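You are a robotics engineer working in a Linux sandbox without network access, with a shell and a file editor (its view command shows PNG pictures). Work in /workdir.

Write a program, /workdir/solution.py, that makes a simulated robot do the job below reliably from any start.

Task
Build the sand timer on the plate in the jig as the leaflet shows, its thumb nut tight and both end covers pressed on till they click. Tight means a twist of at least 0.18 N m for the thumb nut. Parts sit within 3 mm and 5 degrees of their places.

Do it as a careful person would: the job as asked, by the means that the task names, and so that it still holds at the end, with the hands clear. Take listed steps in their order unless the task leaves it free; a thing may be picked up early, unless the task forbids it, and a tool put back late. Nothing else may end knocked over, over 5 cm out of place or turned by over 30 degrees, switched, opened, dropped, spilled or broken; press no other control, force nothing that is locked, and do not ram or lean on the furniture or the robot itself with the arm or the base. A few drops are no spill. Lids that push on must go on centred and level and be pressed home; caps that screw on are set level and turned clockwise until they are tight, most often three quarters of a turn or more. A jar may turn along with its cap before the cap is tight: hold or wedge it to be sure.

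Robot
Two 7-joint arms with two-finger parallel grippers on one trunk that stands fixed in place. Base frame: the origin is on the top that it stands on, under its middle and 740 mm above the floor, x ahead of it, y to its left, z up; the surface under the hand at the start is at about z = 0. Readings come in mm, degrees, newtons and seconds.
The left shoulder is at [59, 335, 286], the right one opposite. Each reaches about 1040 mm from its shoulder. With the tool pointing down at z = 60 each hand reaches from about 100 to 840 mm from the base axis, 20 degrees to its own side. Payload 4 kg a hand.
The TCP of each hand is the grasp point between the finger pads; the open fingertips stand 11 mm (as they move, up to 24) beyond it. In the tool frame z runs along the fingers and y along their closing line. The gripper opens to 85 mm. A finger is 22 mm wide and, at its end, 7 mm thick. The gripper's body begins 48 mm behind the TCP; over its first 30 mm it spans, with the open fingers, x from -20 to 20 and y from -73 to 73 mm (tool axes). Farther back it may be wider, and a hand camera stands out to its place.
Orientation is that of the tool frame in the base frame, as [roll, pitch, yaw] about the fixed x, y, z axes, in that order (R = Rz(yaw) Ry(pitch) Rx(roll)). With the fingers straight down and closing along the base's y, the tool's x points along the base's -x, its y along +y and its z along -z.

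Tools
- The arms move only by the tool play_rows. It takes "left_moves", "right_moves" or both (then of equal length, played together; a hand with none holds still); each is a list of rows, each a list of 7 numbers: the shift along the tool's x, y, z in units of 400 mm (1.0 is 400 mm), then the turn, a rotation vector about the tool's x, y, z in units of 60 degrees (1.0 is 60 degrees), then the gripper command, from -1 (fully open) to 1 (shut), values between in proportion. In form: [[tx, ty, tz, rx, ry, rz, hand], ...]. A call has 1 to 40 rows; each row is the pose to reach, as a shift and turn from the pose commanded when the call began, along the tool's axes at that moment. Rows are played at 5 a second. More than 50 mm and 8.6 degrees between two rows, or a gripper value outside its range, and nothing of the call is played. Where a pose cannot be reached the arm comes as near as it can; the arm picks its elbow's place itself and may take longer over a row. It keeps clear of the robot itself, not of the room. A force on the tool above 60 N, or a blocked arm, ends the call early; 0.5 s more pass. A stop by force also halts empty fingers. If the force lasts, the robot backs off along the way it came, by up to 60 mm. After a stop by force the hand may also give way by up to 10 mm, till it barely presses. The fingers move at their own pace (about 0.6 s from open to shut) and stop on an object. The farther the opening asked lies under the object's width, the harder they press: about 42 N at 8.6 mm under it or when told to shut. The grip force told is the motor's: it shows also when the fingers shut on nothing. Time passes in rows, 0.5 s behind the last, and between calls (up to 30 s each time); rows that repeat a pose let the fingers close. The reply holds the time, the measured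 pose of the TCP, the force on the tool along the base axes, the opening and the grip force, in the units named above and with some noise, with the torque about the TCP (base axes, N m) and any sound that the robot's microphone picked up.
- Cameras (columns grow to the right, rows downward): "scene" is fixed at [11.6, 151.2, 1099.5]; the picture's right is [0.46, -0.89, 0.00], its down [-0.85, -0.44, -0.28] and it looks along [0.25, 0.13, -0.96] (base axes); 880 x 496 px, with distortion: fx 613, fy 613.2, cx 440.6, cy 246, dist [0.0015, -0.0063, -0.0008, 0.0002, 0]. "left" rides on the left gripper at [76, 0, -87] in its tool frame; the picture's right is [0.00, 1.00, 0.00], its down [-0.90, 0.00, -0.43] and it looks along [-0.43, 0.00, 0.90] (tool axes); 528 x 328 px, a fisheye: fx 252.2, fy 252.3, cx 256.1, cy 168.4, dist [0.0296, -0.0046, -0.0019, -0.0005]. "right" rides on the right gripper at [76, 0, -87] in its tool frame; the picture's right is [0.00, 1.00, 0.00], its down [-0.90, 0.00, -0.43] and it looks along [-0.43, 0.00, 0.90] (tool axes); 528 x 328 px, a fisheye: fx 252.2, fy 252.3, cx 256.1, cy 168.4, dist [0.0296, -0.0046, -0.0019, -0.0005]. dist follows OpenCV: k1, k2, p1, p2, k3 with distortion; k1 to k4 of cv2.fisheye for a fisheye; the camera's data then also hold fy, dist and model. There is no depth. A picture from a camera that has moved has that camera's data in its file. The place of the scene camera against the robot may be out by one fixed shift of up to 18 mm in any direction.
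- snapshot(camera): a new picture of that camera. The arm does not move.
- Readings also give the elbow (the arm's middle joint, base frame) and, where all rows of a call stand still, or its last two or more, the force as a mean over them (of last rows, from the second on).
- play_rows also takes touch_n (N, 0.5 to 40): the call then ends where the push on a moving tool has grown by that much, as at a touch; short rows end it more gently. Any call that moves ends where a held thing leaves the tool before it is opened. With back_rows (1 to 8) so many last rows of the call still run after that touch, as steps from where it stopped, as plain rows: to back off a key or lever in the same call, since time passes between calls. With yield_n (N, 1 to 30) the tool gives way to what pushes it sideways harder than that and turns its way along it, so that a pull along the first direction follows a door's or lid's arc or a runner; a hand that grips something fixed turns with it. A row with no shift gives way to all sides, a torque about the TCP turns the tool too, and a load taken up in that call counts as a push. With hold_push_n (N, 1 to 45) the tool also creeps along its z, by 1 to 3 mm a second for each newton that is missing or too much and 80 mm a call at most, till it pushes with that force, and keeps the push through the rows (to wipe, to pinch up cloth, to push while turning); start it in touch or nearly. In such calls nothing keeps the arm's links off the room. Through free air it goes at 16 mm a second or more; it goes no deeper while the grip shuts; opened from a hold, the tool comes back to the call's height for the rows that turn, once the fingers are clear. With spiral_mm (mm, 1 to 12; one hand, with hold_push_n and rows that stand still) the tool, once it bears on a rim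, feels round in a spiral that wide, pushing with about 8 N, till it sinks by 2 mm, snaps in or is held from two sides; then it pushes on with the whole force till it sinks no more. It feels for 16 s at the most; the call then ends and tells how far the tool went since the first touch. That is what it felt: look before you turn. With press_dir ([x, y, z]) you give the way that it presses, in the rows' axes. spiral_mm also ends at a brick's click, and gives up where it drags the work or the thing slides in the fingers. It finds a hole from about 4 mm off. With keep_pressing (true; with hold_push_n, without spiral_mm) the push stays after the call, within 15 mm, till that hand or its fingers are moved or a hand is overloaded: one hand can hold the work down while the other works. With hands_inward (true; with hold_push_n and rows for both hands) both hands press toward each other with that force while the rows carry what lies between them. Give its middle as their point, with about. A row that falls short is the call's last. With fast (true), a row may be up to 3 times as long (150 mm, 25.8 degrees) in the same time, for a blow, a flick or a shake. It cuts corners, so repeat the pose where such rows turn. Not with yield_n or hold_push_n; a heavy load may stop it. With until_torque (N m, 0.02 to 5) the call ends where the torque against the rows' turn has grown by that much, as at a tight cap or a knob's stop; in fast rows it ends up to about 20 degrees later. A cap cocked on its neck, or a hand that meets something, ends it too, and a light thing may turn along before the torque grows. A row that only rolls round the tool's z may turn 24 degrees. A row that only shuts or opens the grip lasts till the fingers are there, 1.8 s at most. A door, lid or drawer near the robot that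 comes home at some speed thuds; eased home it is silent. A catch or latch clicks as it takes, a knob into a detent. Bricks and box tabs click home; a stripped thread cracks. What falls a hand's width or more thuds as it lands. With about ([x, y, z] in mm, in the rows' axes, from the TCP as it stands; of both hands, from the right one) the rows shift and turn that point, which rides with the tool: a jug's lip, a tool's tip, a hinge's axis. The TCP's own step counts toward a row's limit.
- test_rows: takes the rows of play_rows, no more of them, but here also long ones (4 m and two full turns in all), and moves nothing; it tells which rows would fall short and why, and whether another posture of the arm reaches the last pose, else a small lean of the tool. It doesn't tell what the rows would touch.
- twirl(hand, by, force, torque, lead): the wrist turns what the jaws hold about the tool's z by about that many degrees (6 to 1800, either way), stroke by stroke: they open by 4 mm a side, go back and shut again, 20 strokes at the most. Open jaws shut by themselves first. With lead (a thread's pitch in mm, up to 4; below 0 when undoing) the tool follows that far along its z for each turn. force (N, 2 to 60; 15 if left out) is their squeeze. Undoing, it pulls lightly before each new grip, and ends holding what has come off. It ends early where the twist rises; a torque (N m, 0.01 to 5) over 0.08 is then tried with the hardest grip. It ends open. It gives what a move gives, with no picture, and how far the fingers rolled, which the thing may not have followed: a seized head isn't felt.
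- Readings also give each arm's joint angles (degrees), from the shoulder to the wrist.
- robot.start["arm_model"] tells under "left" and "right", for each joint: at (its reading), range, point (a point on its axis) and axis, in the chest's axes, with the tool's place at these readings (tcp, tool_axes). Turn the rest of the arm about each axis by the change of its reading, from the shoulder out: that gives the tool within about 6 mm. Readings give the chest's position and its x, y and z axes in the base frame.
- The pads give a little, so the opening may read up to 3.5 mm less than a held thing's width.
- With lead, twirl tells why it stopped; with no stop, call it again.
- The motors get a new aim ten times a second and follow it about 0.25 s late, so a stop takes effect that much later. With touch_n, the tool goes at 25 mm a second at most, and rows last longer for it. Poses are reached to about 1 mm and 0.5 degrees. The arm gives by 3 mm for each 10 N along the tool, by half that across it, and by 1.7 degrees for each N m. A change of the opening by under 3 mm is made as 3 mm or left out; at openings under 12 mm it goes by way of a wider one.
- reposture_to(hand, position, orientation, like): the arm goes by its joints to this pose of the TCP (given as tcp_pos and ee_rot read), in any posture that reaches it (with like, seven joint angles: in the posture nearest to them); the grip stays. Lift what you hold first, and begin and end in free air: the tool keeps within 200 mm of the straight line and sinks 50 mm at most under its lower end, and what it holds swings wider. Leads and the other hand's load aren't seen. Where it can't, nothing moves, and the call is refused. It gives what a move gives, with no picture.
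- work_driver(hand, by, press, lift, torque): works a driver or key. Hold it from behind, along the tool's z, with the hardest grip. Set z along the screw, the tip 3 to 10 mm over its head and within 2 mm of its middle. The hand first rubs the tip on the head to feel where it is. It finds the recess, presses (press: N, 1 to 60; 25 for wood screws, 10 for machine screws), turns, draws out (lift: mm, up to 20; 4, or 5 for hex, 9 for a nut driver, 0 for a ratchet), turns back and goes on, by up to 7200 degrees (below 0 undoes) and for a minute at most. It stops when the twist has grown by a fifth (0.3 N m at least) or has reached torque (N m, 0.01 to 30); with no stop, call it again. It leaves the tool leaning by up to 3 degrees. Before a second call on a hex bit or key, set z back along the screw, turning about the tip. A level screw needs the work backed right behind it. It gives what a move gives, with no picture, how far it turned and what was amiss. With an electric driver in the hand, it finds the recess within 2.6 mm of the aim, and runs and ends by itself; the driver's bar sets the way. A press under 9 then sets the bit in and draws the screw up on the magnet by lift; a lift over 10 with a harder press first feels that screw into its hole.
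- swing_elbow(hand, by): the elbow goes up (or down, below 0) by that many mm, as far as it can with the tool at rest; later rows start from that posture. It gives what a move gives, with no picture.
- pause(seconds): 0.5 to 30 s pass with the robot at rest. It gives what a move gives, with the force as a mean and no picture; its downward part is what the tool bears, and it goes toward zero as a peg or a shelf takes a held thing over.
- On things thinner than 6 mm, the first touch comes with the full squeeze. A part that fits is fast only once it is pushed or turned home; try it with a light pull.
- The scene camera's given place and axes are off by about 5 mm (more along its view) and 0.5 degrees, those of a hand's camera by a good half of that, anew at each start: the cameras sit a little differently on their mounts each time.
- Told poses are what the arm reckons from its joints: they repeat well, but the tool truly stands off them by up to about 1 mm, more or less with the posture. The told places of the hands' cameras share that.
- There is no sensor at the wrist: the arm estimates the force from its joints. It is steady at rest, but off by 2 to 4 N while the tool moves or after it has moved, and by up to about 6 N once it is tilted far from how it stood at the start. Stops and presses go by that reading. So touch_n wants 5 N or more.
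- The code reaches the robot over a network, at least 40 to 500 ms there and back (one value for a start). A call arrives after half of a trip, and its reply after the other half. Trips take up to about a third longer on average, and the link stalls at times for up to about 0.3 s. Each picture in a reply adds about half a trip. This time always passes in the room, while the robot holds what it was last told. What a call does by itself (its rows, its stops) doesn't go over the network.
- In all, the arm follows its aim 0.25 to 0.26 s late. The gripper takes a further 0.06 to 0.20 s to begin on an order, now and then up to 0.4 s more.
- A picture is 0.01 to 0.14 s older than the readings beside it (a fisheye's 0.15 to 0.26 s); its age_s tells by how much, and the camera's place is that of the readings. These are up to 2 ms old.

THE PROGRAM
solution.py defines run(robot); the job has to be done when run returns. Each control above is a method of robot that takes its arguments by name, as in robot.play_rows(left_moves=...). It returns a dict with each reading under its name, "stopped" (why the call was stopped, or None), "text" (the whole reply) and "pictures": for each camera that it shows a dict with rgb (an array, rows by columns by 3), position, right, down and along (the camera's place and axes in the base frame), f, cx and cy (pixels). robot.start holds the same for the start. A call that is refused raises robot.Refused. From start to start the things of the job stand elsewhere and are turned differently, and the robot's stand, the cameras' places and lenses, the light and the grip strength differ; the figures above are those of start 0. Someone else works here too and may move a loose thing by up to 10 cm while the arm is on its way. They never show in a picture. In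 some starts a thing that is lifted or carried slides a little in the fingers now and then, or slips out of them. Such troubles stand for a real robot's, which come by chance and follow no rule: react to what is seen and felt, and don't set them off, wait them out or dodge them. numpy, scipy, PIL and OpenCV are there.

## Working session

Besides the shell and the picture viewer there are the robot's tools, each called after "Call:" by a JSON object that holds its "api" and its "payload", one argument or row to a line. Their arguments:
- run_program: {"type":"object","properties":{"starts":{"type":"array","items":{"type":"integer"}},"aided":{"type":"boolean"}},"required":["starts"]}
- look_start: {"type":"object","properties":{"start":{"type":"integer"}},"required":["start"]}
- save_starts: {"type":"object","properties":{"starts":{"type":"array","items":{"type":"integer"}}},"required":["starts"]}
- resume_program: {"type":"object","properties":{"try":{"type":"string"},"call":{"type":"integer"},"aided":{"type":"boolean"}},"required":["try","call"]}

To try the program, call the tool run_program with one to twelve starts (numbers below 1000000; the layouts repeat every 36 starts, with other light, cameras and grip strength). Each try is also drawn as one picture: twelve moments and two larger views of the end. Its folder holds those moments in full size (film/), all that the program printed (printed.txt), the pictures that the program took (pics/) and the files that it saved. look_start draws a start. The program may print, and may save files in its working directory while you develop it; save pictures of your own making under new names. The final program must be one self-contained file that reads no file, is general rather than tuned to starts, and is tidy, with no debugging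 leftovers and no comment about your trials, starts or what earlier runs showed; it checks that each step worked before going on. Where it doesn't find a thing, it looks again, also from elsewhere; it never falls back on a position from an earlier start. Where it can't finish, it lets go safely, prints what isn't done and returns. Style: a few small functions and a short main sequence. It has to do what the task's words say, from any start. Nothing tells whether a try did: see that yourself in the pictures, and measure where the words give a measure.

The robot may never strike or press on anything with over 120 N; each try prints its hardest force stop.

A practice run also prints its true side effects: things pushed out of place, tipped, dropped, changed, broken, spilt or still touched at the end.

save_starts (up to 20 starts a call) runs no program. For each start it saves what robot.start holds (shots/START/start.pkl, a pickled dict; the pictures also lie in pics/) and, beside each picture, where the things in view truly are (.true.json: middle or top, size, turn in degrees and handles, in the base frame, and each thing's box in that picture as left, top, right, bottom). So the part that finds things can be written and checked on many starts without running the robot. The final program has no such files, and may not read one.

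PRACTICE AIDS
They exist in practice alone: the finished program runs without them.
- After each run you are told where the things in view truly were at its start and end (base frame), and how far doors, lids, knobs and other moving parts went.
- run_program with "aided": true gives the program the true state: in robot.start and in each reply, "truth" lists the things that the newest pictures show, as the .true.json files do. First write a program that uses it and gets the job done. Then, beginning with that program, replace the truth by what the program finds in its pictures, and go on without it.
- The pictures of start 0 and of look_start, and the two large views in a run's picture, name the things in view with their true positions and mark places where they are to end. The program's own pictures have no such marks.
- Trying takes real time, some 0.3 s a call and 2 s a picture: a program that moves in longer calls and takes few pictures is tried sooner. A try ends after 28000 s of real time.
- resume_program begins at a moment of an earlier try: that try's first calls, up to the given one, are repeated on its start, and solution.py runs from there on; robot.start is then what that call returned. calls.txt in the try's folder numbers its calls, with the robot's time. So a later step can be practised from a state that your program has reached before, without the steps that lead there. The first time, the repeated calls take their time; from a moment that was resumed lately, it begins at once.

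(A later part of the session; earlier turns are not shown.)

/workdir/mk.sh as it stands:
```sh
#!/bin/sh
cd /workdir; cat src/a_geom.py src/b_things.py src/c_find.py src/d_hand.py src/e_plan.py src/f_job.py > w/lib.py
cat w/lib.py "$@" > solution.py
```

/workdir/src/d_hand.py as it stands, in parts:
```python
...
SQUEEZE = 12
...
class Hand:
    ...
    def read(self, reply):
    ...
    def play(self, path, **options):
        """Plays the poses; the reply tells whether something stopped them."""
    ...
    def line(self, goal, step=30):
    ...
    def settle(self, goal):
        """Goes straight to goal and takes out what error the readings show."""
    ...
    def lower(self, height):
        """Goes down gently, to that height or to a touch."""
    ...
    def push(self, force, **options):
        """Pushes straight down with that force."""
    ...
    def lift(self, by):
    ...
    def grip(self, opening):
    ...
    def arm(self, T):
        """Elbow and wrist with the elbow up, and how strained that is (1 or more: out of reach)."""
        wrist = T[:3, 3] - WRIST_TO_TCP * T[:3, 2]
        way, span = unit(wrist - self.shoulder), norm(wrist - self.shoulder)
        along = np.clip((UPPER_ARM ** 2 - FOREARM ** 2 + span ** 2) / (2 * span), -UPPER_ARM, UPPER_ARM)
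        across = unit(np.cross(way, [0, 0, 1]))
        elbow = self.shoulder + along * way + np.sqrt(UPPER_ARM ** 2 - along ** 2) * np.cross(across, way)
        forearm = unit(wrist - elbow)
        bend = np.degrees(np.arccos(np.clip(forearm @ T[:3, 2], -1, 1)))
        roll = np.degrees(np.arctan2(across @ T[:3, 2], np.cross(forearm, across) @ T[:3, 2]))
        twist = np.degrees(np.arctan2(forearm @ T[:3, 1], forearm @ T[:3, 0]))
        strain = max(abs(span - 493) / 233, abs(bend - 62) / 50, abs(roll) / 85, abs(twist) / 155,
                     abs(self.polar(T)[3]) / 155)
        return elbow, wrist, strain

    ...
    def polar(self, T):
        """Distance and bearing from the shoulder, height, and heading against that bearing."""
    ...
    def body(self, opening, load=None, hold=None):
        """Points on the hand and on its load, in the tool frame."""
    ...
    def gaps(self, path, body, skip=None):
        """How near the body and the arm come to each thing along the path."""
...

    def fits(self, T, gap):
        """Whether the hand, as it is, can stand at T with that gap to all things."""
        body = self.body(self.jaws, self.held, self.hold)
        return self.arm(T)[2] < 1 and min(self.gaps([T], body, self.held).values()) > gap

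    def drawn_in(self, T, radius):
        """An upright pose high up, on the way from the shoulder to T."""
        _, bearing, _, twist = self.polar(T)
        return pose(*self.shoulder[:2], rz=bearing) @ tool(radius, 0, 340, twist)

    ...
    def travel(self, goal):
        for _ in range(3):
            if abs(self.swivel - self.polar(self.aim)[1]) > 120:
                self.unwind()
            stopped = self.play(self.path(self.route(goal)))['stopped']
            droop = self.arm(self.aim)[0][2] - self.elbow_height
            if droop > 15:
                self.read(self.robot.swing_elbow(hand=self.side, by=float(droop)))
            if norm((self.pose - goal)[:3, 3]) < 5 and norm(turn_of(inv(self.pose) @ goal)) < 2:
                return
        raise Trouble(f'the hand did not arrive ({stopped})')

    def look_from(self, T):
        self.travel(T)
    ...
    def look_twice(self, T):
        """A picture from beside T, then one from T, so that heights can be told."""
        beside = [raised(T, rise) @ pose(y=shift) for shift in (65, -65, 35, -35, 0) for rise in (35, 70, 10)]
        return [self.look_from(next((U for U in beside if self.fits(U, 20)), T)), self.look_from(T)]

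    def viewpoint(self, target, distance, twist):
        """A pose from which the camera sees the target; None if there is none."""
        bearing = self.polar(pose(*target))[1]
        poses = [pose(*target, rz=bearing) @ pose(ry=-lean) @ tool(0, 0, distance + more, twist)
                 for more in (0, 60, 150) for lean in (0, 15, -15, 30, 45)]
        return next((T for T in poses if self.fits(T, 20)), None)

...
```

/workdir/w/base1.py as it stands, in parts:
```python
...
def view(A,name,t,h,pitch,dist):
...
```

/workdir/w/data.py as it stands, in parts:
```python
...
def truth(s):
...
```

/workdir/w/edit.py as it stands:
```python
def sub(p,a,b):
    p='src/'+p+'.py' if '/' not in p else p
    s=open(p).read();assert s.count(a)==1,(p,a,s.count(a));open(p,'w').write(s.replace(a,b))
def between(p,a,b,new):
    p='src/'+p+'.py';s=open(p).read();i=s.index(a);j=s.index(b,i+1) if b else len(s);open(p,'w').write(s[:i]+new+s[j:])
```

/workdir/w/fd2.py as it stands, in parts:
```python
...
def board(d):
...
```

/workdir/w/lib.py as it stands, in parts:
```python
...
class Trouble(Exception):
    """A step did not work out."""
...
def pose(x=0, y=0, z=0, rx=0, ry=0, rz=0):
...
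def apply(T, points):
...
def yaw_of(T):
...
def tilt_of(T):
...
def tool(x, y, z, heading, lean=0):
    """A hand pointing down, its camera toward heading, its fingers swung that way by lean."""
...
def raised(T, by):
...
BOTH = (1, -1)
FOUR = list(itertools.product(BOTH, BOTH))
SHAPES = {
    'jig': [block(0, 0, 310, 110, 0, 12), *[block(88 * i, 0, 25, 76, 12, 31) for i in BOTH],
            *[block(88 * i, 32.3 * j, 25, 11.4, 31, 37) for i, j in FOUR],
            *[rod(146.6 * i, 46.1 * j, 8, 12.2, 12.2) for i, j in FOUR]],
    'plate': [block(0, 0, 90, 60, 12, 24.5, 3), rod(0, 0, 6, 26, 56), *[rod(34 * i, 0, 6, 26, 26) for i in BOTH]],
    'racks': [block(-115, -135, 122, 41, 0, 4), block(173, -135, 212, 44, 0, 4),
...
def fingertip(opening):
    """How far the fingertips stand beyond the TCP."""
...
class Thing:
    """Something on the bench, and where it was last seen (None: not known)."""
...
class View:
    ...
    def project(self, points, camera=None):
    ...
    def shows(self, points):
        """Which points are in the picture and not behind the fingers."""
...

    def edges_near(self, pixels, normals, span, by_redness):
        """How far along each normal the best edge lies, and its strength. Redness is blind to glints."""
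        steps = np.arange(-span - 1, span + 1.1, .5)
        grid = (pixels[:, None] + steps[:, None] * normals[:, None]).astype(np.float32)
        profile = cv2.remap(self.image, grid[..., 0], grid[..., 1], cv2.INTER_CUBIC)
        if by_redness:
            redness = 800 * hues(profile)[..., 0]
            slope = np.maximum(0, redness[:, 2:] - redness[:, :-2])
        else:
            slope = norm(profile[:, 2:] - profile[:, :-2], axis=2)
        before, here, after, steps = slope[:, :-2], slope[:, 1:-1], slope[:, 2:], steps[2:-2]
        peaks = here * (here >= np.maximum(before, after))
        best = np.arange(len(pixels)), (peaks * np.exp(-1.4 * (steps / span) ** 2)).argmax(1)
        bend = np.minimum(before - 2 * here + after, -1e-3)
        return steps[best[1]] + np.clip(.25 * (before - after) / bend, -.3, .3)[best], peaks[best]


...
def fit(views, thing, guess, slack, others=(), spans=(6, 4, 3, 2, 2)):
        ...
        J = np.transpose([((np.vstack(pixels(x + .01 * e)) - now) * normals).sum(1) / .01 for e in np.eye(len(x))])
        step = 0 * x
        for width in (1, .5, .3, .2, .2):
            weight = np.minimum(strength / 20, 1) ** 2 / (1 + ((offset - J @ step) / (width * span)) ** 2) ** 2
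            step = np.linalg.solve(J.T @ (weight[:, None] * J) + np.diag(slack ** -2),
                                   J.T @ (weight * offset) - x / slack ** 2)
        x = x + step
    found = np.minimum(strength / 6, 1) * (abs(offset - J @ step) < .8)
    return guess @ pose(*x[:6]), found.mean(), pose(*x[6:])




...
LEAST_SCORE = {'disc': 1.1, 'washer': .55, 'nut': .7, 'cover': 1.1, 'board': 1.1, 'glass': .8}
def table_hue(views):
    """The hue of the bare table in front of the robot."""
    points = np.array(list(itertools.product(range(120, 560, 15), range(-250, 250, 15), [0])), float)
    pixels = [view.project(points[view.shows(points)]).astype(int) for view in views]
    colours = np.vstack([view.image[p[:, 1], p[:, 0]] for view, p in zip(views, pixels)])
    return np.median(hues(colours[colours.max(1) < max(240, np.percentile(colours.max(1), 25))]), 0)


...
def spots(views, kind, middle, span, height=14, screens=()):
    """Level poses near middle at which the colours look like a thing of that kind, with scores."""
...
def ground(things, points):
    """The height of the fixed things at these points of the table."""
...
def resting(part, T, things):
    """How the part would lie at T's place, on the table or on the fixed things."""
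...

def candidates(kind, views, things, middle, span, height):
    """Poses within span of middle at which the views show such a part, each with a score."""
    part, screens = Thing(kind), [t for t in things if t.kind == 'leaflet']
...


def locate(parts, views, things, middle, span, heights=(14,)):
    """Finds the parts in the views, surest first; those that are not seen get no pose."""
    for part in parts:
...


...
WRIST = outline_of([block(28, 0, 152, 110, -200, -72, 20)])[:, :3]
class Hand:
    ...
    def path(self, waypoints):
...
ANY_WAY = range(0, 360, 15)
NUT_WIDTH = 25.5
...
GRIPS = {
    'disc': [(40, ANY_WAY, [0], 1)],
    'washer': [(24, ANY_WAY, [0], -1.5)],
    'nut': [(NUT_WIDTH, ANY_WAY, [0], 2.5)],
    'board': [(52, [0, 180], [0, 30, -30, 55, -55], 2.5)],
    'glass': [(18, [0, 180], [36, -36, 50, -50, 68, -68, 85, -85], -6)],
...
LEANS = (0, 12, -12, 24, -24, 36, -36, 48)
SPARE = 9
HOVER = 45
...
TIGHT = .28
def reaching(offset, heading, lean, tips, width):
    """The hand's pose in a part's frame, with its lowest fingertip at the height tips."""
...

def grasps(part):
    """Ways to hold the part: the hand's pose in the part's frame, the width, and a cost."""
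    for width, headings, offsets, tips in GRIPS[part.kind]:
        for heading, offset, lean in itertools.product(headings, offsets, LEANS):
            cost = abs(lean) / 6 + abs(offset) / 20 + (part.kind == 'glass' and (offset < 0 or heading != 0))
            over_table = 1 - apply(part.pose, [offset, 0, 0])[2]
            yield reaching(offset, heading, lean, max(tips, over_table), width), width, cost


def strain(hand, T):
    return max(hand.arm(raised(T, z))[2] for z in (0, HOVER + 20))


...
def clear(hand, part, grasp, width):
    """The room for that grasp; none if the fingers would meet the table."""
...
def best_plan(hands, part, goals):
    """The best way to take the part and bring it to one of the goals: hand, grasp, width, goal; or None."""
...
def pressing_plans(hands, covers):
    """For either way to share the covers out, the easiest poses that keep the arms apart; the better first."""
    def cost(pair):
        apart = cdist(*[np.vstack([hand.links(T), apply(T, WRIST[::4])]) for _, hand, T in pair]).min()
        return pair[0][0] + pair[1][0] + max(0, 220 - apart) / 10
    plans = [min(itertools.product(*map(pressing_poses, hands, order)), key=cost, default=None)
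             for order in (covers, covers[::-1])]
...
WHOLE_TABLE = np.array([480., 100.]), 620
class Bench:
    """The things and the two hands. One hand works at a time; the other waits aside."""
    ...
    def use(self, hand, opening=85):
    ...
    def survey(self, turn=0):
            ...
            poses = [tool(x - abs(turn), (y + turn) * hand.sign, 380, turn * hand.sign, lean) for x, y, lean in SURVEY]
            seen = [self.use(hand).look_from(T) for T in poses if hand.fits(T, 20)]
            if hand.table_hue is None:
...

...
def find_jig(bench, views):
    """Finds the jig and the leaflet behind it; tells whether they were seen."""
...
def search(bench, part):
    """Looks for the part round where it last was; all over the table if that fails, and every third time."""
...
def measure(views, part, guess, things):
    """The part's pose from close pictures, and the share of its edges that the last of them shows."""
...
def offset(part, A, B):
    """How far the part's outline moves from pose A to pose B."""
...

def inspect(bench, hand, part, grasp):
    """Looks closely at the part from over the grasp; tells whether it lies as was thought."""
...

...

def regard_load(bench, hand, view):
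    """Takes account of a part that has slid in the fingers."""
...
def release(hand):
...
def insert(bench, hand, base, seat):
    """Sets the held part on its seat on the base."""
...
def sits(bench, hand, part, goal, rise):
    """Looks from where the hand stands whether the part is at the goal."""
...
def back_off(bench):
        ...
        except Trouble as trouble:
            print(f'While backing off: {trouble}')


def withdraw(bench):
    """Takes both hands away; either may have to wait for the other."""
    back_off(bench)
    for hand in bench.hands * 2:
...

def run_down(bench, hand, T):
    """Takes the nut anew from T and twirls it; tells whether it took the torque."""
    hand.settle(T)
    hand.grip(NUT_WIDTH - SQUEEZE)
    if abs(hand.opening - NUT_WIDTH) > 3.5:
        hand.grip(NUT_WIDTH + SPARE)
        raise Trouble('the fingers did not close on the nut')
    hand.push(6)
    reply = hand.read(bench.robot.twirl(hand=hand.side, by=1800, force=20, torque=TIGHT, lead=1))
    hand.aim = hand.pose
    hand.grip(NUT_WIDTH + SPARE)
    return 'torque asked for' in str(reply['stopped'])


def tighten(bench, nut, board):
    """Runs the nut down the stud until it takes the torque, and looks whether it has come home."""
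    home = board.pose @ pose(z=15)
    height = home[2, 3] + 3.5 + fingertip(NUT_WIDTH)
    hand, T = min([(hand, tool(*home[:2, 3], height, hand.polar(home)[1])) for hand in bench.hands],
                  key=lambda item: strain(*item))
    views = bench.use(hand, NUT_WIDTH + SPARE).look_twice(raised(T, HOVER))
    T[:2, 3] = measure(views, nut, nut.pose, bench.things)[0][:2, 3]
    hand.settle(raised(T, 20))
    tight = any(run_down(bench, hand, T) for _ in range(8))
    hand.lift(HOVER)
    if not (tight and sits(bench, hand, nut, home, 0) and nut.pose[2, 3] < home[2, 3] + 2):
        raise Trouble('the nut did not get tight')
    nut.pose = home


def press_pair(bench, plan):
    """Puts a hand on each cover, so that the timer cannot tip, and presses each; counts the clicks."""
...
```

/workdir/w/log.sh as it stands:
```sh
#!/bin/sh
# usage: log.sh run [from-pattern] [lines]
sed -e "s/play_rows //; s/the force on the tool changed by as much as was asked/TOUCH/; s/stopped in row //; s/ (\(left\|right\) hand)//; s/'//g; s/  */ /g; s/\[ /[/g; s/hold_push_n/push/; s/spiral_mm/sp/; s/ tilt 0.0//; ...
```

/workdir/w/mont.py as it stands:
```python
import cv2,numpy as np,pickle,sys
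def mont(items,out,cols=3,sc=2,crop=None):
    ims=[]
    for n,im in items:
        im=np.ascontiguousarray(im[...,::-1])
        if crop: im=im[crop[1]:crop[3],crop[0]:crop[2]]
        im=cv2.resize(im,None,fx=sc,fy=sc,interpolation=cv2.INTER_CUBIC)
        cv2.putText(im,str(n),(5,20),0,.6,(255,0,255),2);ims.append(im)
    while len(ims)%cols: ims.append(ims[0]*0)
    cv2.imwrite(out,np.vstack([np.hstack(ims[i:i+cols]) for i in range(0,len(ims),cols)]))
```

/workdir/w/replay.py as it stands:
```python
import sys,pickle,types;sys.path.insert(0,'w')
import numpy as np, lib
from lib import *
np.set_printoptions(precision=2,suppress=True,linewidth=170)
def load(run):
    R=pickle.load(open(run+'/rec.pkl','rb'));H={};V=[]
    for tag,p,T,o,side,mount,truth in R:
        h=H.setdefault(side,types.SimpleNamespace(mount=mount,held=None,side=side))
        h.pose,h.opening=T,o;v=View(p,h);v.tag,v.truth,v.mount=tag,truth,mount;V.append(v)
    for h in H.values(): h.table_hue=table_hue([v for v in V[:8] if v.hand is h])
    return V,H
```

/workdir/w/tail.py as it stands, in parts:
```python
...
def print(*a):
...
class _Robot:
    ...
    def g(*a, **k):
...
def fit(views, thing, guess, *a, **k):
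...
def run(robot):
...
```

```bash
cd /workdir && python3 - <<'EOF'
import sys
sys.path.insert(0,'w')
from edit import *
sub('b_things', """    return guess @ pose(*x[:6]), found.mean(), pose(*x[6:])""", """    global LAST; LAST = found, J
    return guess @ pose(*x[:6]), found.mean(), pose(*x[6:])""")
EOF
./mk.sh w/tail.py; python3 - <<'EOF'
import sys
sys.path.insert(0,'/workdir/w')
from edit import *
sub('b_things', "    global LAST; LAST = found, J\n", "")
EOF
cat > w/t8.py <<'EOF'
import sys,re,glob,pickle;sys.path.insert(0,'w')
from replay import *
from multiprocessing import Pool
def hole(view,T):
    ring=np.array([[r*np.cos(a),r*np.sin(a),12] for r in (1,6) for a in np.arange(8)*np.pi/4])
    P=apply(T,ring)
    if not view.shows(P).all(): return np.nan
    px=view.project(P).round().astype(int); g=view.image[px[:,1],px[:,0]].mean(1)
    return g[:8].mean()/np.median(g[8:])
def shares(views,part,guess):
    T,s=measure(views,part,guess,())
    f,J=lib.LAST
    sx=np.average(f,weights=J[:,0]**2)
    w=(abs(J[:,0])>abs(J[:,1])); sx2=f[w].mean() if w.any() else np.nan
    fit(views,part,T,[.1]*6,(),(2,)); f,J=lib.LAST; w=(abs(J[:,0])>abs(J[:,1]))
    return T,[s,sx,sx2,f[w].mean() if w.any() else np.nan,hole(views[-1],T) if part.kind=='board' else np.nan]
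def one(run):
    V,H=load(run);out=[];seen=set()
    for l in open(run+'/log.txt'):
        m=re.search(r'fit inspect #(\d+) (board|glass) \[(.*?)\] yaw (\S+) tilt (\S+) .*ERR \[(.*?)\]',l)
        if not m or m.group(1) in seen: continue
        seen.add(m.group(1)); i=int(m.group(1)); part=Thing(m.group(2))
        if norm(np.array(m.group(6).split(),float))>5 or sum(o[0]==part.kind and o[2] for o in out)>2: continue
        views=V[i-1:i+1]; views[0].hand.mount=V[i].mount
        T=pose(*np.array(m.group(3).split(),float),rz=float(m.group(4)))
        T=max([shares(views,part,T@pose(ry=k*float(m.group(5)))) for k in (1,-1)],key=lambda r:r[1][0])
        out.append((part.kind,run[5:],True,T[1]));T=T[0]
        for d in [(x,0) for x in (-60,-33,-15,15,33,60)]+[(x,y) for x in (0,40) for y in ((52,-52) if part.kind=='board' else (17,-17))]:
            U,s=shares(views,part,T@pose(*d))
            if offset(part,U,T)>6 and offset(part,U,T@pose(*d))<6: out.append((part.kind,run[5:],False,s))
    return out
with Pool(2) as p: R=sum(p.map(one,sorted(glob.glob('runs/018_*')+glob.glob('runs/020_*'))),[])
pickle.dump(R,open('w/t8.pkl','wb'))
for kind in 'board','glass':
    for ok in True,False:
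        A=np.array([r[3] for r in R if r[0]==kind and r[2]==ok])
        print(kind,ok,len(A),'nan',np.isnan(A).sum(0)); print(np.nanpercentile(A,[0,5,25,50] if ok else [100,98,90,50],axis=0))
EOF
OMP_NUM_THREADS=1 python3 w/t8.py 2>&1 | grep -v Warn | tail -40
```

```text
  return fnb._ureduce(a,
board True 26 nan [0 0 0 0 0]
[[0.78 0.15 0.   0.56 0.11]
 [0.79 0.55 0.19 0.65 0.11]
 [0.89 0.7  0.77 0.76 0.14]
 [0.91 0.9  0.84 0.79 0.2 ]]
board False 158 nan [0 0 0 0 0]
[[0.92 0.64 0.74 0.68 1.02]
 [0.86 0.57 0.68 0.61 1.  ]
 [0.8  0.49 0.55 0.5  0.99]
 [0.64 0.37 0.38 0.4  0.96]]
glass True 30 nan [ 0  0  0  0 30]
[[0.43 0.38 0.32 0.32  nan]
 [0.47 0.5  0.52 0.41  nan]
 [0.71 0.79 0.81 0.83  nan]
 [0.81 0.92 0.94 0.95  nan]]
glass False 212 nan [  0   0   0   0 212]
[[0.59 0.78 1.   0.63  nan]
 [0.57 0.6  0.7  0.57  nan]
 [0.51 0.46 0.5  0.47  nan]
 [0.39 0.29 0.25 0.27  nan]]
```

```bash
cd /workdir && cat > /tmp/e.py <<'EOF'
import sys
sys.path.insert(0,'w')
from edit import *
# --- the board's hole
sub('b_things', '''    def edges_near(self''', '''    def colours(self, points):
        """The picture at a grid of points."""
        return cv2.remap(self.image, np.float32(self.project(points)), None, cv2.INTER_LINEAR)

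    def edges_near(self''')
sub('c_find', '''    pixels = [view.project(points[view.shows(points)]).astype(int) for view in views]
    colours = np.vstack([view.image[p[:, 1], p[:, 0]] for view, p in zip(views, pixels)])
''', '''    colours = np.vstack([view.colours(points[None])[0, view.shows(points)] for view in views])
''')
between('c_find', "def candidates(", "def locate(", '''def hole_darkness(views, T, shifts=(0,)):
    """How much darker than the wood the views are where the board at T, shifted lengthwise, has its hole."""
    points = apply(T, [[(x + 5 * i, 5 * j, 12) for i, j in [(0, 0), *FOUR]] for x in shifts])
    total, count = 0, 1e-9
    for view in views:
        shown, grey = view.shows(points).all(1), view.colours(points).mean(-1) + 1
        total, count = total + shown * (1 - grey[:, 0] / np.median(grey[:, 1:], 1)), count + shown
    return total / count


def candidates(kind, views, things, middle, span, height):
    """Poses within span of middle at which the views show such a part, each with a score."""
    part, screens = Thing(kind), [t for t in things if t.kind == 'leaflet']

    def refined(T):
        return fit(views, part, resting(part, T, things), [6, 6, .5, .1, .1, 4], things, (6, 4, 3, 2))[:2]
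    for T, score in itertools.islice(spots(views, kind, middle, span, height, screens), 5):
        fits = [refined(T)]
        if kind == 'board':
            T, shifts = fits[0][0], range(-60, 61)
            fits.append(refined(T @ pose(shifts[hole_darkness(views, T, shifts).argmax()])))
            fits = [(T, share + hole_darkness(views, T)[0] / 2) for T, share in fits]
        yield from ((share + score, T) for T, share in fits if share + score > LEAST_SCORE[kind])


''')
between('f_job', "def inspect(", "def regard_load(", '''def inspect(bench, hand, part, grasp, least_share):
    """Looks closely at the part from over the grasp; tells whether it lies as was thought."""
    thought = part.pose
    views = hand.look_twice(raised(thought @ grasp, HOVER))
    part.pose, share = measure(views, part, thought, bench.things)
    if share < least_share or part.kind == 'board' and hole_darkness(views[-1:], part.pose)[0] < .5:
        part.pose = thought
        search(bench, part)
        return False
    flat = resting(part, part.pose, bench.things)
    if part.kind != 'glass' and offset(part, flat, part.pose) < 3:
        part.pose = fit(views, part, flat, [2, 2, .1, .05, .05, .01 if part.round else 2], bench.things, (3, 2, 2))[0]
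    return offset(part, thought, part.pose) < 6


def close_on(hand, width):
    hand.grip(width - SQUEEZE)
    if abs(hand.opening - width) > 3.5:
        hand.grip(width + SPARE)
        raise Trouble('the fingers did not close on it')


def pick(hand, part, grasp, width):
    """Takes the part up. For a thin one on a flat top, the fingertips first feel for that top."""
    goal = part.pose @ grasp
    hand.settle(raised(goal, 20))
    hand.lower(goal[2, 3])
    if hand.pose[2, 3] > goal[2, 3] + 3:
        raise Trouble('the fingers met something on the way down')
    tips = apply(goal, [(0, j * (width / 2 + 6), fingertip(width)) for j in BOTH])
    if part.kind in ('disc', 'washer') and ground(hand.things, tips).max() > part.pose[2, 3] - 2:
        hand.push(6)
    close_on(hand, width)
    hand.held, hand.hold = part, inv(grasp)
    hand.hold[[0, 2], 3] = (inv(hand.pose) @ part.pose)[[0, 2], 3]
    hand.lift(25)


def fetch(bench, part, goals):
    """Takes the part so that it can be brought to one of the goals; returns the hand and that goal."""
    for least_share in .55, .45, .35, .35, .35, .35:
        if part.pose is None:
            search(bench, part)
        plan = best_plan(bench.hands, part, goals)
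        if plan is None:
            return None, None
        hand, grasp, width, goal = plan
        bench.use(hand, width + SPARE)
        if inspect(bench, hand, part, grasp, least_share) and clear(hand, part, grasp, width) > 0:
            pick(hand, part, grasp, width)
            return hand, goal
    raise Trouble('it could not be taken')


''')
# --- thin parts on a flat top
sub('e_plan', "'washer': [(24, ANY_WAY, [0], -1.5)],", "'washer': [(24, ANY_WAY, [0], -1.5), (24, ANY_WAY, [0], 1)],")
between('e_plan', "def grasps(part):", "def strain(", '''def grasps(part):
    """Ways to hold the part: the hand's pose in the part's frame, the width, and a cost."""
    for width, headings, offsets, tips in GRIPS[part.kind]:
        for heading, offset, lean in itertools.product(headings, offsets, LEANS):
            cost = abs(lean) / 6 + abs(offset) / 20 + 2 * tips + (part.kind == 'glass' and (offset < 0 or heading != 0))
            yield reaching(offset, heading, lean, tips, width), width, cost


''')
# --- the other arm's post
sub('d_hand', '''        strain = max(abs(span - 493) / 233, abs(bend - 62) / 50, abs(roll) / 85, abs(twist) / 155,
                     abs(self.polar(T)[3]) / 155)
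''', '''        to_post = min(norm(point[:2] - self.shoulder[:2] * [1, -1]) for point in (wrist, wrist + 130 * T[:3, 2]))
        strain = max(abs(span - 493) / 233, abs(bend - 62) / 50, abs(roll) / 85, abs(twist) / 155,
                     abs(self.polar(T)[3]) / 155, 124 / to_post)
''')
sub('d_hand', '''                return
        raise Trouble(f'the hand did not arrive ({stopped})')
''', '''                return
            if self.room_at(pose(20) @ self.aim) > 3:
                self.play(self.line(pose(20) @ self.aim))
        raise Trouble(f'the hand did not arrive ({stopped})')
''')
between('d_hand', "    def fits(self, T, gap):", "    def drawn_in", '''    def room_at(self, T):
        """The smallest gap to other things with the hand, as it is, at T."""
        return min(self.gaps([T], self.body(self.jaws, self.held, self.hold), self.held).values())

    def fits(self, T):
        return self.arm(T)[2] < 1 and self.room_at(T) > 20

''')
s=open('src/d_hand.py').read().replace('self.fits(U, 20)','self.fits(U)').replace('self.fits(T, 20)','self.fits(T)');open('src/d_hand.py','w').write(s)
sub('f_job','hand.fits(T, 20)','hand.fits(T)')
# --- letting go as a last resort
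sub('f_job', '''            print(f'While backing off: {trouble}')
''', '''            print(f'While backing off: {trouble}')
            with contextlib.suppress(Trouble):
                if hand.held:
                    hand.lower(0)
                    release(hand)
''')
# --- the nut
between('f_job', "def run_down(", "def press_pair", '''def run_down(bench, hand, T):
    """Takes the nut anew from T and twirls it; tells whether it took the torque."""
    hand.travel(T)
    hand.settle(T)
    close_on(hand, NUT_WIDTH)
    hand.push(6)
    reply = hand.read(bench.robot.twirl(hand=hand.side, by=1800, force=20, torque=TIGHT, lead=1))
    hand.aim = hand.pose
    hand.grip(NUT_WIDTH + 13)
    return 'torque asked for' in str(reply['stopped'])


def tighten(bench, nut, board):
    """Runs the nut down the stud until it takes the torque, and looks whether it has come home."""
    home = board.pose @ pose(z=15)
    height = home[2, 3] + 4 + fingertip(NUT_WIDTH)
    hand, T = min([(hand, tool(*home[:2, 3], height, hand.polar(home)[1] + 90)) for hand in bench.hands],
                  key=lambda item: strain(*item))
    views = bench.use(hand, NUT_WIDTH + 13).look_twice(raised(T, HOVER))
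    T[:2, 3] = measure(views, nut, nut.pose, bench.things)[0][:2, 3]
    hand.settle(raised(T, 20))
    tight = any(run_down(bench, hand, T) for _ in range(8))
    hand.lift(HOVER)
    if not (tight and sits(bench, hand, nut, home, 0) and nut.pose[2, 3] < home[2, 3] + 2):
        raise Trouble('the nut did not get tight')
    nut.pose = home


''')
EOF
python3 /tmp/e.py && ./mk.sh w/tail.py && cat > w/t9.py <<'EOF'
import sys,re,glob,pickle,time,json;sys.path.insert(0,'w')
from replay import *
from multiprocessing import Pool
def one(run):
    V,H=load(run)
    n=max(i for i,v in enumerate(V) if v.tag=='calibrate')
    views=[v for v in V[:n] if v.tag!='calibrate']
    things=[Thing(k) for k in [*SHAPES,'cover']]; B={t.kind:t for t in things}; B['robot'].pose=np.eye(4)
    class Bn:
        def __getitem__(s,k): return B[k]
        def set_jig(s,T): B['jig'].pose=B['plate'].pose=B['racks'].pose=T
    find_jig(Bn(),views)
    m=re.search(r'locate board \[(.*?)\] yaw (\S+)',open(run+'/log.txt').read())
    old=np.array(m.group(1).split(),float); t=time.process_time()
    c=sorted(candidates('board',views,things,*WHOLE_TABLE,14),key=lambda r:-r[0])
    out=f'{run[5:]} {time.process_time()-t:.1f}s '+' '.join(f'{s:.2f}/{norm(T[:2,3]-old[:2]):.0f}/h{hole_darkness(views,T)[0]:.2f}' for s,T in c[:3])
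    if run.endswith('020_start26'):
        c=sorted(candidates('board',V[22:25],things,np.array([389,420,0]),200,14),key=lambda r:-r[0])
        out+='\n  search: '+' '.join(f'{s:.2f}/{T[:2,3]}' for s,T in c[:3])
    return out
with Pool(2) as p:
    for r in p.imap(one,sorted(glob.glob('runs/017_*')+glob.glob('runs/018_*')+glob.glob('runs/020_*'))): print(r)
EOF
OMP_NUM_THREADS=1 python3 w/t9.py; cat w/mock.py
```

```text
017_start0 5.0s 1.77/4/h0.33 1.76/4/h0.33
017_start1 4.7s 1.48/3/h0.27 1.48/3/h0.26
017_start10 5.0s 1.68/3/h0.35 1.68/3/h0.35
017_start11 3.7s 1.57/3/h0.31 1.57/3/h0.31
017_start2 5.5s 1.52/4/h0.21 1.51/4/h0.21
017_start3 5.2s 1.77/3/h0.40 1.76/2/h0.39
017_start4 4.7s 1.60/4/h0.30 1.58/4/h0.30
017_start5 5.5s 1.88/5/h0.49 1.86/5/h0.50
017_start6 4.7s 1.58/3/h0.33 1.58/3/h0.33
017_start7 4.5s 1.78/3/h0.44 1.77/3/h0.44
017_start8 3.9s 1.78/3/h0.43 1.78/3/h0.43
017_start9 4.0s 1.47/3/h0.21 1.47/3/h0.21
018_start12 5.6s 1.58/5/h0.30 1.58/5/h0.30
018_start13 3.5s 1.89/4/h0.53 1.89/4/h0.53
018_start14 3.6s 1.68/2/h0.30 1.68/2/h0.31
018_start15 5.4s 1.82/1/h0.42 1.82/1/h0.42 1.12/136/h0.12
018_start16 4.1s 1.72/1/h0.30 1.71/1/h0.30
018_start17 3.2s 1.71/3/h0.22 1.45/17/h0.01
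018_start18 3.1s 1.50/2/h0.26 1.50/2/h0.25
018_start19 3.4s 1.70/3/h0.31 1.69/3/h0.31
018_start20 3.0s 1.12/2/h0.13 1.12/2/h0.13
018_start21 3.3s 1.59/5/h0.26 1.59/5/h0.26
018_start22 3.2s 1.96/5/h0.53 1.96/5/h0.53
018_start23 3.5s 1.60/5/h0.28 1.60/5/h0.28
020_start14 3.6s 1.69/3/h0.30 1.68/2/h0.30
020_start15 4.1s 1.81/1/h0.44 1.81/1/h0.44
020_start21 3.6s 1.57/5/h0.24 1.45/5/h0.18
020_start24 3.2s 1.85/6/h0.40 1.85/6/h0.40
020_start25 3.2s 1.45/4/h0.48
020_start26 3.2s 1.91/5/h0.48 1.91/5/h0.48
  search: 1.37/[383.99 421.28] 1.33/[395.39 420.57]
020_start27 3.3s 1.52/2/h0.27 1.52/2/h0.27
020_start28 5.2s 1.47/5/h0.24 1.46/5/h0.24
020_start29 3.5s 1.73/6/h0.49 1.73/6/h0.49
020_start30 5.1s 1.71/2/h0.34 1.71/2/h0.34
020_start31 4.7s 1.65/4/h0.31 1.64/4/h0.31
020_start32 5.2s 1.81/2/h0.36 1.81/2/h0.36
"""Whole sequence with a perfect robot and true poses: tests planning and routes only."""
import data,lib,time,sys,traceback
from data import *
from multiprocessing import Pool
class Robot:
    class Refused(Exception): pass
    def __init__(s,n):
        s.start=pickle.load(open(f'shots/{n}/start.pkl','rb'));s.log=[];s.rows=0
def play(h,path,**o):
    h.robot.rows+=len(path);h.aim=h.pose=path[-1];h.twist=h.polar(h.pose)[3];h.elbow_height=9999
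    h.opening=h.jaws+(SQUEEZE if h.held or getattr(h,'closing',0) else 0)
    if h.held: h.held.pose=h.pose@h.hold
    return {'stopped':None,'text':'heard: snap'}
def grip(h,w):
    h.closing=w<h.jaws;h.jaws=w;play(h,[h.aim]);h.closing=0
Hand.play=play;Hand.grip=grip;Hand.look=lambda h:types.SimpleNamespace(hand=h);Hand.read0=Hand.read
Hand.read=lambda h,r:(h.read0(r) if 'left_tcp_pos' in r else r)
Hand.settle=lambda h,T:play(h,[T])
lib.fit=lambda v,t,g,*a,**k:(g,1.,np.eye(4));lib.table_hue=lambda v:0
Robot.twirl=lambda s,**k:{'stopped':'torque asked for'};Robot.play_rows=lambda s,**k:{}
pick0=lib.pick
def pick(h,p,g,w):
    h.robot.log.append(f'{p.kind[:2]}:{h.side[0]}'+(f'{180-tilt_of(g):.0f}' if tilt_of(g)<179 else '')+(f'@{g[0,3]:.0f}' if p.kind in('board','glass') else '')+(f'w34' if w==34 else '')+(f'(gap{clear(h,p,g,w):.0f})' if clear(h,p,g,w)<5 else ''));pick0(h,p,g,w)
lib.pick=pick
pd0=lib.put_down
def pd(b,h,g): h.robot.log.append('aside');p=h.held;pd0(b,h,g);p.pose=g
lib.put_down=pd
def one(n):
    tr=truth(n);R=Robot(n);t0=time.time()
    def fj(b,v): b.set_jig(tr['jig'][0]);b['leaflet'].pose=tr['leaflet'][0];return True
    def loc(parts,v,things,*a):
        for p in parts:
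            if p.pose is None:
                p.pose=tr[p.kind].pop()
                if p.kind=='glass':
                    T=resting(p,p.pose,things);T[2,3]=p.pose[2,3];p.pose=T
    lib.find_jig=fj;lib.locate=loc;lib.print=lambda *a:R.log.append('!!'+' '.join(a)[:70])
    try: lib.run(R)
    except Exception as e: R.log.append(traceback.format_exc()[-400:])
    return f'{n} {time.time()-t0:.0f}s {R.rows} '+' '.join(R.log[:14])
with Pool(2) as p:
    for o in p.imap(one,[int(a) for a in sys.argv[1:]] or range(36)): print(o)
```

```bash
cd /workdir && sed -i 's/^    n=max(i for i,v in enumerate(V) if v.tag==.calibrate.)/    for v in V: v.hand.mount=v.mount\n&/' w/t9.py && OMP_NUM_THREADS=1 python3 w/t9.py | awk '{printf "%s %s %s | ", $1,$3,$5; if(NR%4==0) print ""}'; OMP_NUM_THREADS=1 python3 - <<'EOF'
import re
s=open('/workdir/w/mock.py').read()
s=s.replace("h.elbow_height=9999","h.elbow_height=9999;h.swivel=h.polar(h.pose)[1]").replace("lib.table_hue=lambda v:0","lib.table_hue=lambda v:0;lib.hole_darkness=lambda *a:[1]")
open('/workdir/w/mock.py','w').write(s)
EOF
echo; OMP_NUM_THREADS=1 python3 w/mock_dbg.py | cut -c1-150
```

```text
017_start0 1.85/0/h0.37  | 017_start1 1.81/0/h0.44  | 017_start10 1.80/0/h0.38  | 017_start11 1.89/0/h0.51  | 
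017_start2 1.73/0/h0.38  | 017_start3 1.98/0/h0.55  | 017_start4 1.74/0/h0.36  | 017_start5 1.93/0/h0.49  | 
017_start6 1.71/0/h0.37  | 017_start7 1.87/0/h0.47  | 017_start8 1.83/0/h0.41  | 017_start9 1.81/0/h0.47  | 
018_start12 1.85/0/h0.40  | 018_start13 1.89/0/h0.53  | 018_start14 1.78/0/h0.34  | 018_start15 1.82/1/h0.42 1.12/136/h0.12 | 
018_start16 1.83/0/h0.36  | 018_start17 1.76/0/h0.25  | 018_start18 1.82/0/h0.47  | 018_start19 1.80/0/h0.34  | 
018_start20 1.60/0/h0.33  | 018_start21 1.85/0/h0.43  | 018_start22 2.00/0/h0.53  | 018_start23 1.90/0/h0.47  | 
020_start14 1.77/0/h0.32  | 020_start15 1.87/0/h0.50  | 020_start21 1.86/0/h0.43  | 020_start24 1.95/0/h0.43  | 
020_start25 1.48/0/h0.48  | 020_start26 1.98/0/h0.54  | search: 418.09] 413.89] | 020_start27 1.79/0/h0.40  | 
020_start28 1.75/0/h0.44  | 020_start29 1.82/0/h0.50  | 020_start30 1.77/0/h0.37  | 020_start31 1.77/0/h0.38  | 
020_start32 1.88/0/h0.38  | 
0 9s 1086 di:r12 bo:l12@-0 wa:r nu:r gl:l@-36 co:l co:r
1 10s 1008 di:r bo:l@-0 wa:r nu:r gl:l@36 co:r co:r
2 12s 1041 di:r bo:l12@0 wa:r nu:r gl:r@36 co:l co:l36(gap3)
3 13s 1107 di:l bo:r24@-0 wa:l nu:l gl:r@36 co:l co:r
4 9s 1018 di:r bo:l12@0 wa:r nu:r gl:l@36 co:l co:l
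5 9s 1074 di:r bo:l@-0 wa:r nu:r gl:l@36 co:l co:r
6 8s 1020 di:r bo:l12@-0 wa:r nu:r gl:l@36 co:l co:l
7 12s 1092 di:r bo:l@-0 wa:r nu:r12 gl:r@-36 co:l co:r
8 11s 1016 di:r bo:l12@0 wa:r nu:r gl:r@36(gap4) co:r co:r12
9 13s 1028 di:l bo:r36@33 aside bo:r24@30 wa:l nu:l gl:l@36 co:r(gap1) co:r
10 12s 1150 gl:l@36 aside di:r bo:l12@0 wa:r nu:l12 gl:l@36 co:l co:l
11 8s 1037 di:r bo:l12@-0 wa:r nu:r gl:r@36 co:l co:l
12 11s 1017 di:r bo:l12@0 wa:r nu:r gl:l@36 co:r co:r
13 7s 1080 di:r bo:l12@0 gl:r@36 aside wa:r nu:r gl:r@36 co:l co:r
14 14s 1166 gl:l@-36 aside di:l bo:r@-0 wa:l nu:l gl:l@-36 co:r36w34 aside co:l12 co:l
15 12s 1194 gl:l@-50 aside di:r bo:l12@0 wa:r nu:l gl:r@36 co:l co:l36
16 8s 1134 di:r12 bo:l12@0 wa:r nu:r12 gl:r@-36 co:l co:r
17 6s 1076 di:r bo:l24@-0 wa:r nu:r gl:r@36 co:l co:r
18 10s 1255 gl:r@50 aside di:l bo:l12@0 wa:l nu:r gl:r@36 co:l co:r
19 8s 1065 di:r bo:l12@0 wa:r nu:r gl:l@50 co:l co:r
20 11s 963 di:r bo:r@0 wa:r nu:r gl:l@36 co:l(gap3) co:l(gap3)
21 9s 1099 di:l bo:r@-0 gl:r@-36 aside wa:l nu:l gl:r@-36 co:r48 co:l
22 6s 1007 di:r bo:l@-0 wa:r nu:r gl:l@50 co:l co:l
23 8s 1070 di:r bo:l@0 wa:r nu:r gl:l@-36 co:l co:r24
24 11s 1165 gl:l@-36 aside di:l bo:r@0 wa:l nu:r gl:l@-36 co:r co:r
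25 18s 1192 di:r bo:l@0 wa:r nu:r gl:l@85 co:l co:r12w34 aside co:l
26 8s 1079 di:r bo:l12@0 wa:r nu:r gl:l@36 co:l co:r24
27 13s 1109 gl:l@-36 aside di:r bo:l12@0 wa:r nu:l gl:l@-36 co:l co:r24
28 11s 1097 gl:l12@-37 aside di:r bo:r@-0 wa:r nu:r12 gl:r@36 co:l co:l24
29 12s 1013 di:r bo:l12@0 wa:r nu:r gl:l@36 co:l co:l
30 12s 1090 di:l bo:l@-0 wa:r nu:r gl:r@36 co:l24 co:r12
31 7s 1045 di:r bo:l@0 wa:r nu:l gl:r@36 co:r co:l
32 7s 1097 di:r bo:l12@0 wa:r nu:l gl:r@36 co:l co:l
33 7s 1063 di:r bo:l12@0 wa:r nu:l gl:r@-36 co:r co:l
34 8s 1137 gl:l@68 aside di:r bo:l12@0 wa:r nu:r gl:l@36 co:l co:r
35 9s 1002 di:l bo:l@-0 wa:l nu:r gl:l@36 co:l24 co:l12w34 aside co:l
```

```bash
cd /workdir && cat > w/t10.py <<'EOF'
import data,lib,sys
from data import *
from multiprocessing import Pool
class Robot:
    def __init__(s,n): s.start=pickle.load(open(f'shots/{n}/start.pkl','rb'))
def one(n):
    tr=truth(n);b=Bench(Robot(n));b.set_jig(tr['jig'][0]);b['leaflet'].pose=tr['leaflet'][0]
    b['board'].pose=b['jig'].pose@pose(z=32);covers=[t for t in b.things if t.kind=='cover']
    for c,s in zip(covers,BOTH): c.pose=b['board'].pose@pose(123*s,0,40.2)
    out=[]
    for plan in pressing_plans(b.hands,covers):
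        apart=cdist(*[np.vstack([h.links(T),apply(T,WRIST[::4])]) for h,T in plan]).min()
        links=cdist(*[h.links(T) for h,T in plan]).min()
        out.append(f"{plan[0][0].side[0]} {apart:.0f}/{links:.0f} lean {[round(180-tilt_of(T)) for h,T in plan]} s {max(strain(h,T) for h,T in plan):.2f}")
    return f"{n} {b['jig'].pose[:2,3].round()} {yaw_of(b['jig'].pose):.0f} "+' | '.join(out)
with Pool(2) as p:
    for o in p.imap(one,[int(a) for a in sys.argv[1:]] or range(36)):
        if ' -90 ' not in o or ' 0 ' in o[:3]: print(o)
EOF
OMP_NUM_THREADS=1 python3 w/t10.py
```

```text
3 [510. -20.] 180 r 134/134 lean [0, 0] s 0.81 | l 137/137 lean [0, 0] s 0.89
9 [510. -20.] -180 r 134/134 lean [0, 0] s 0.81 | l 137/137 lean [0, 0] s 0.89
14 [540.  70.] 0 l 117/117 lean [0, 0] s 0.83 | r 137/178 lean [12, 0] s 0.96
18 [460. -70.] -180 r 143/152 lean [0, 0] s 0.54 | l 143/159 lean [0, 0] s 0.84
21 [540.  70.] 0 l 117/117 lean [0, 0] s 0.83 | r 137/178 lean [12, 0] s 0.96
24 [360. -70.] 180 r 143/185 lean [0, 0] s 0.39 | l 143/190 lean [0, 0] s 0.64
30 [590.  20.] 0 l 105/138 lean [12, 0] s 0.88 | r 102/145 lean [12, 0] s 0.95
35 [540.  70.] 0 l 117/117 lean [0, 0] s 0.83 | r 137/178 lean [12, 0] s 0.96
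```

```bash
cd /workdir && python3 - <<'EOF'
import sys
sys.path.insert(0,'w')
from edit import *
sub('e_plan', '''        apart = cdist(*[np.vstack([hand.links(T), apply(T, WRIST[::4])]) for _, hand, T in pair]).min()
        return pair[0][0] + pair[1][0] + max(0, 220 - apart) / 10
''', '''        arms_apart = cdist(*[hand.links(T) for _, hand, T in pair]).min()
        hands_apart = cdist(*[apply(T, WRIST[::4]) for _, _, T in pair]).min()
        return pair[0][0] + pair[1][0] + max(0, 180 - arms_apart) / 4 + max(0, 140 - hands_apart) / 10
''')
EOF
./mk.sh w/tail.py; sed -i "s/if ' -90 ' not in o or ' 0 ' in o\[:3\]: print(o)/print(o)/" w/t10.py;  OMP_NUM_THREADS=1 python3 w/t10.py 0 3 7 14 18 24 30 31; w/log.sh 018_start18 "press" 12
```

```text
0 [370. 210.] -90 l 136/246 lean [0, 0] s 0.66 | l 108/119 lean [12, 12] s 0.92
3 [510. -20.] 180 r 144/184 lean [0, 12] s 0.81 | l 137/179 lean [12, 0] s 0.76
7 [320. 210.] -90 l 136/246 lean [0, 0] s 0.85 | l 96/96 lean [0, 12] s 0.97
14 [540.  70.] 0 r 137/178 lean [12, 0] s 0.96 | l 144/169 lean [0, 12] s 0.83
18 [460. -70.] -180 r 144/193 lean [0, 12] s 0.54 | l 137/199 lean [12, 0] s 0.68
24 [360. -70.] 180 r 143/185 lean [0, 0] s 0.39 | l 143/190 lean [0, 0] s 0.64
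30 [590.  20.] 0 l 136/192 lean [24, 0] s 0.89 | r 137/202 lean [24, 0] s 0.94
31 [370. -40.] -90 l 136/246 lean [0, 0] s 0.50 | r 104/140 lean [24, 24] s 0.68
[354 768s] press right [584.5 26.4 114.1 -26.4] tilt 179.99775567412283
[354 768s] press left [486.9 -55.3 114.1 -34.5] tilt 179.9971424082544
[364 789s] PRINT covers: the hand did not arrive (None); trying another way
[369 804s] press left [658.8 -37.4 114.1 37.4] tilt 179.99775567412283
[369 804s] press right [379.9 43.1 114.1 47.1] tilt 179.9971424082544
[382 831s] l {push: 5} z 113.4 F [-1.6, 1.2, 5.1] w 14 
[383 833s] l {push: 24} z 111.9 F [-7.5, 5.8, 23.9] w 14.4 heard: snap
[384 835s] l {push: 5} z 112.1 F [-0.8, 0.6, 4.1] w 14 
[385 837s] r {push: 24} z 112.1 F [-3.9, -3.9, 23.7] w 14.4 heard: snap
[386 839s] r {push: 5} z 112.3 F [-0.7, -1.1, 5.5] w 13.6 
[392 857s] end; cpu 40.804824442
```

```bash
cd /workdir && ./mk.sh w/tail.py && python3 -c "import solution"
```

```text
(no output)
```

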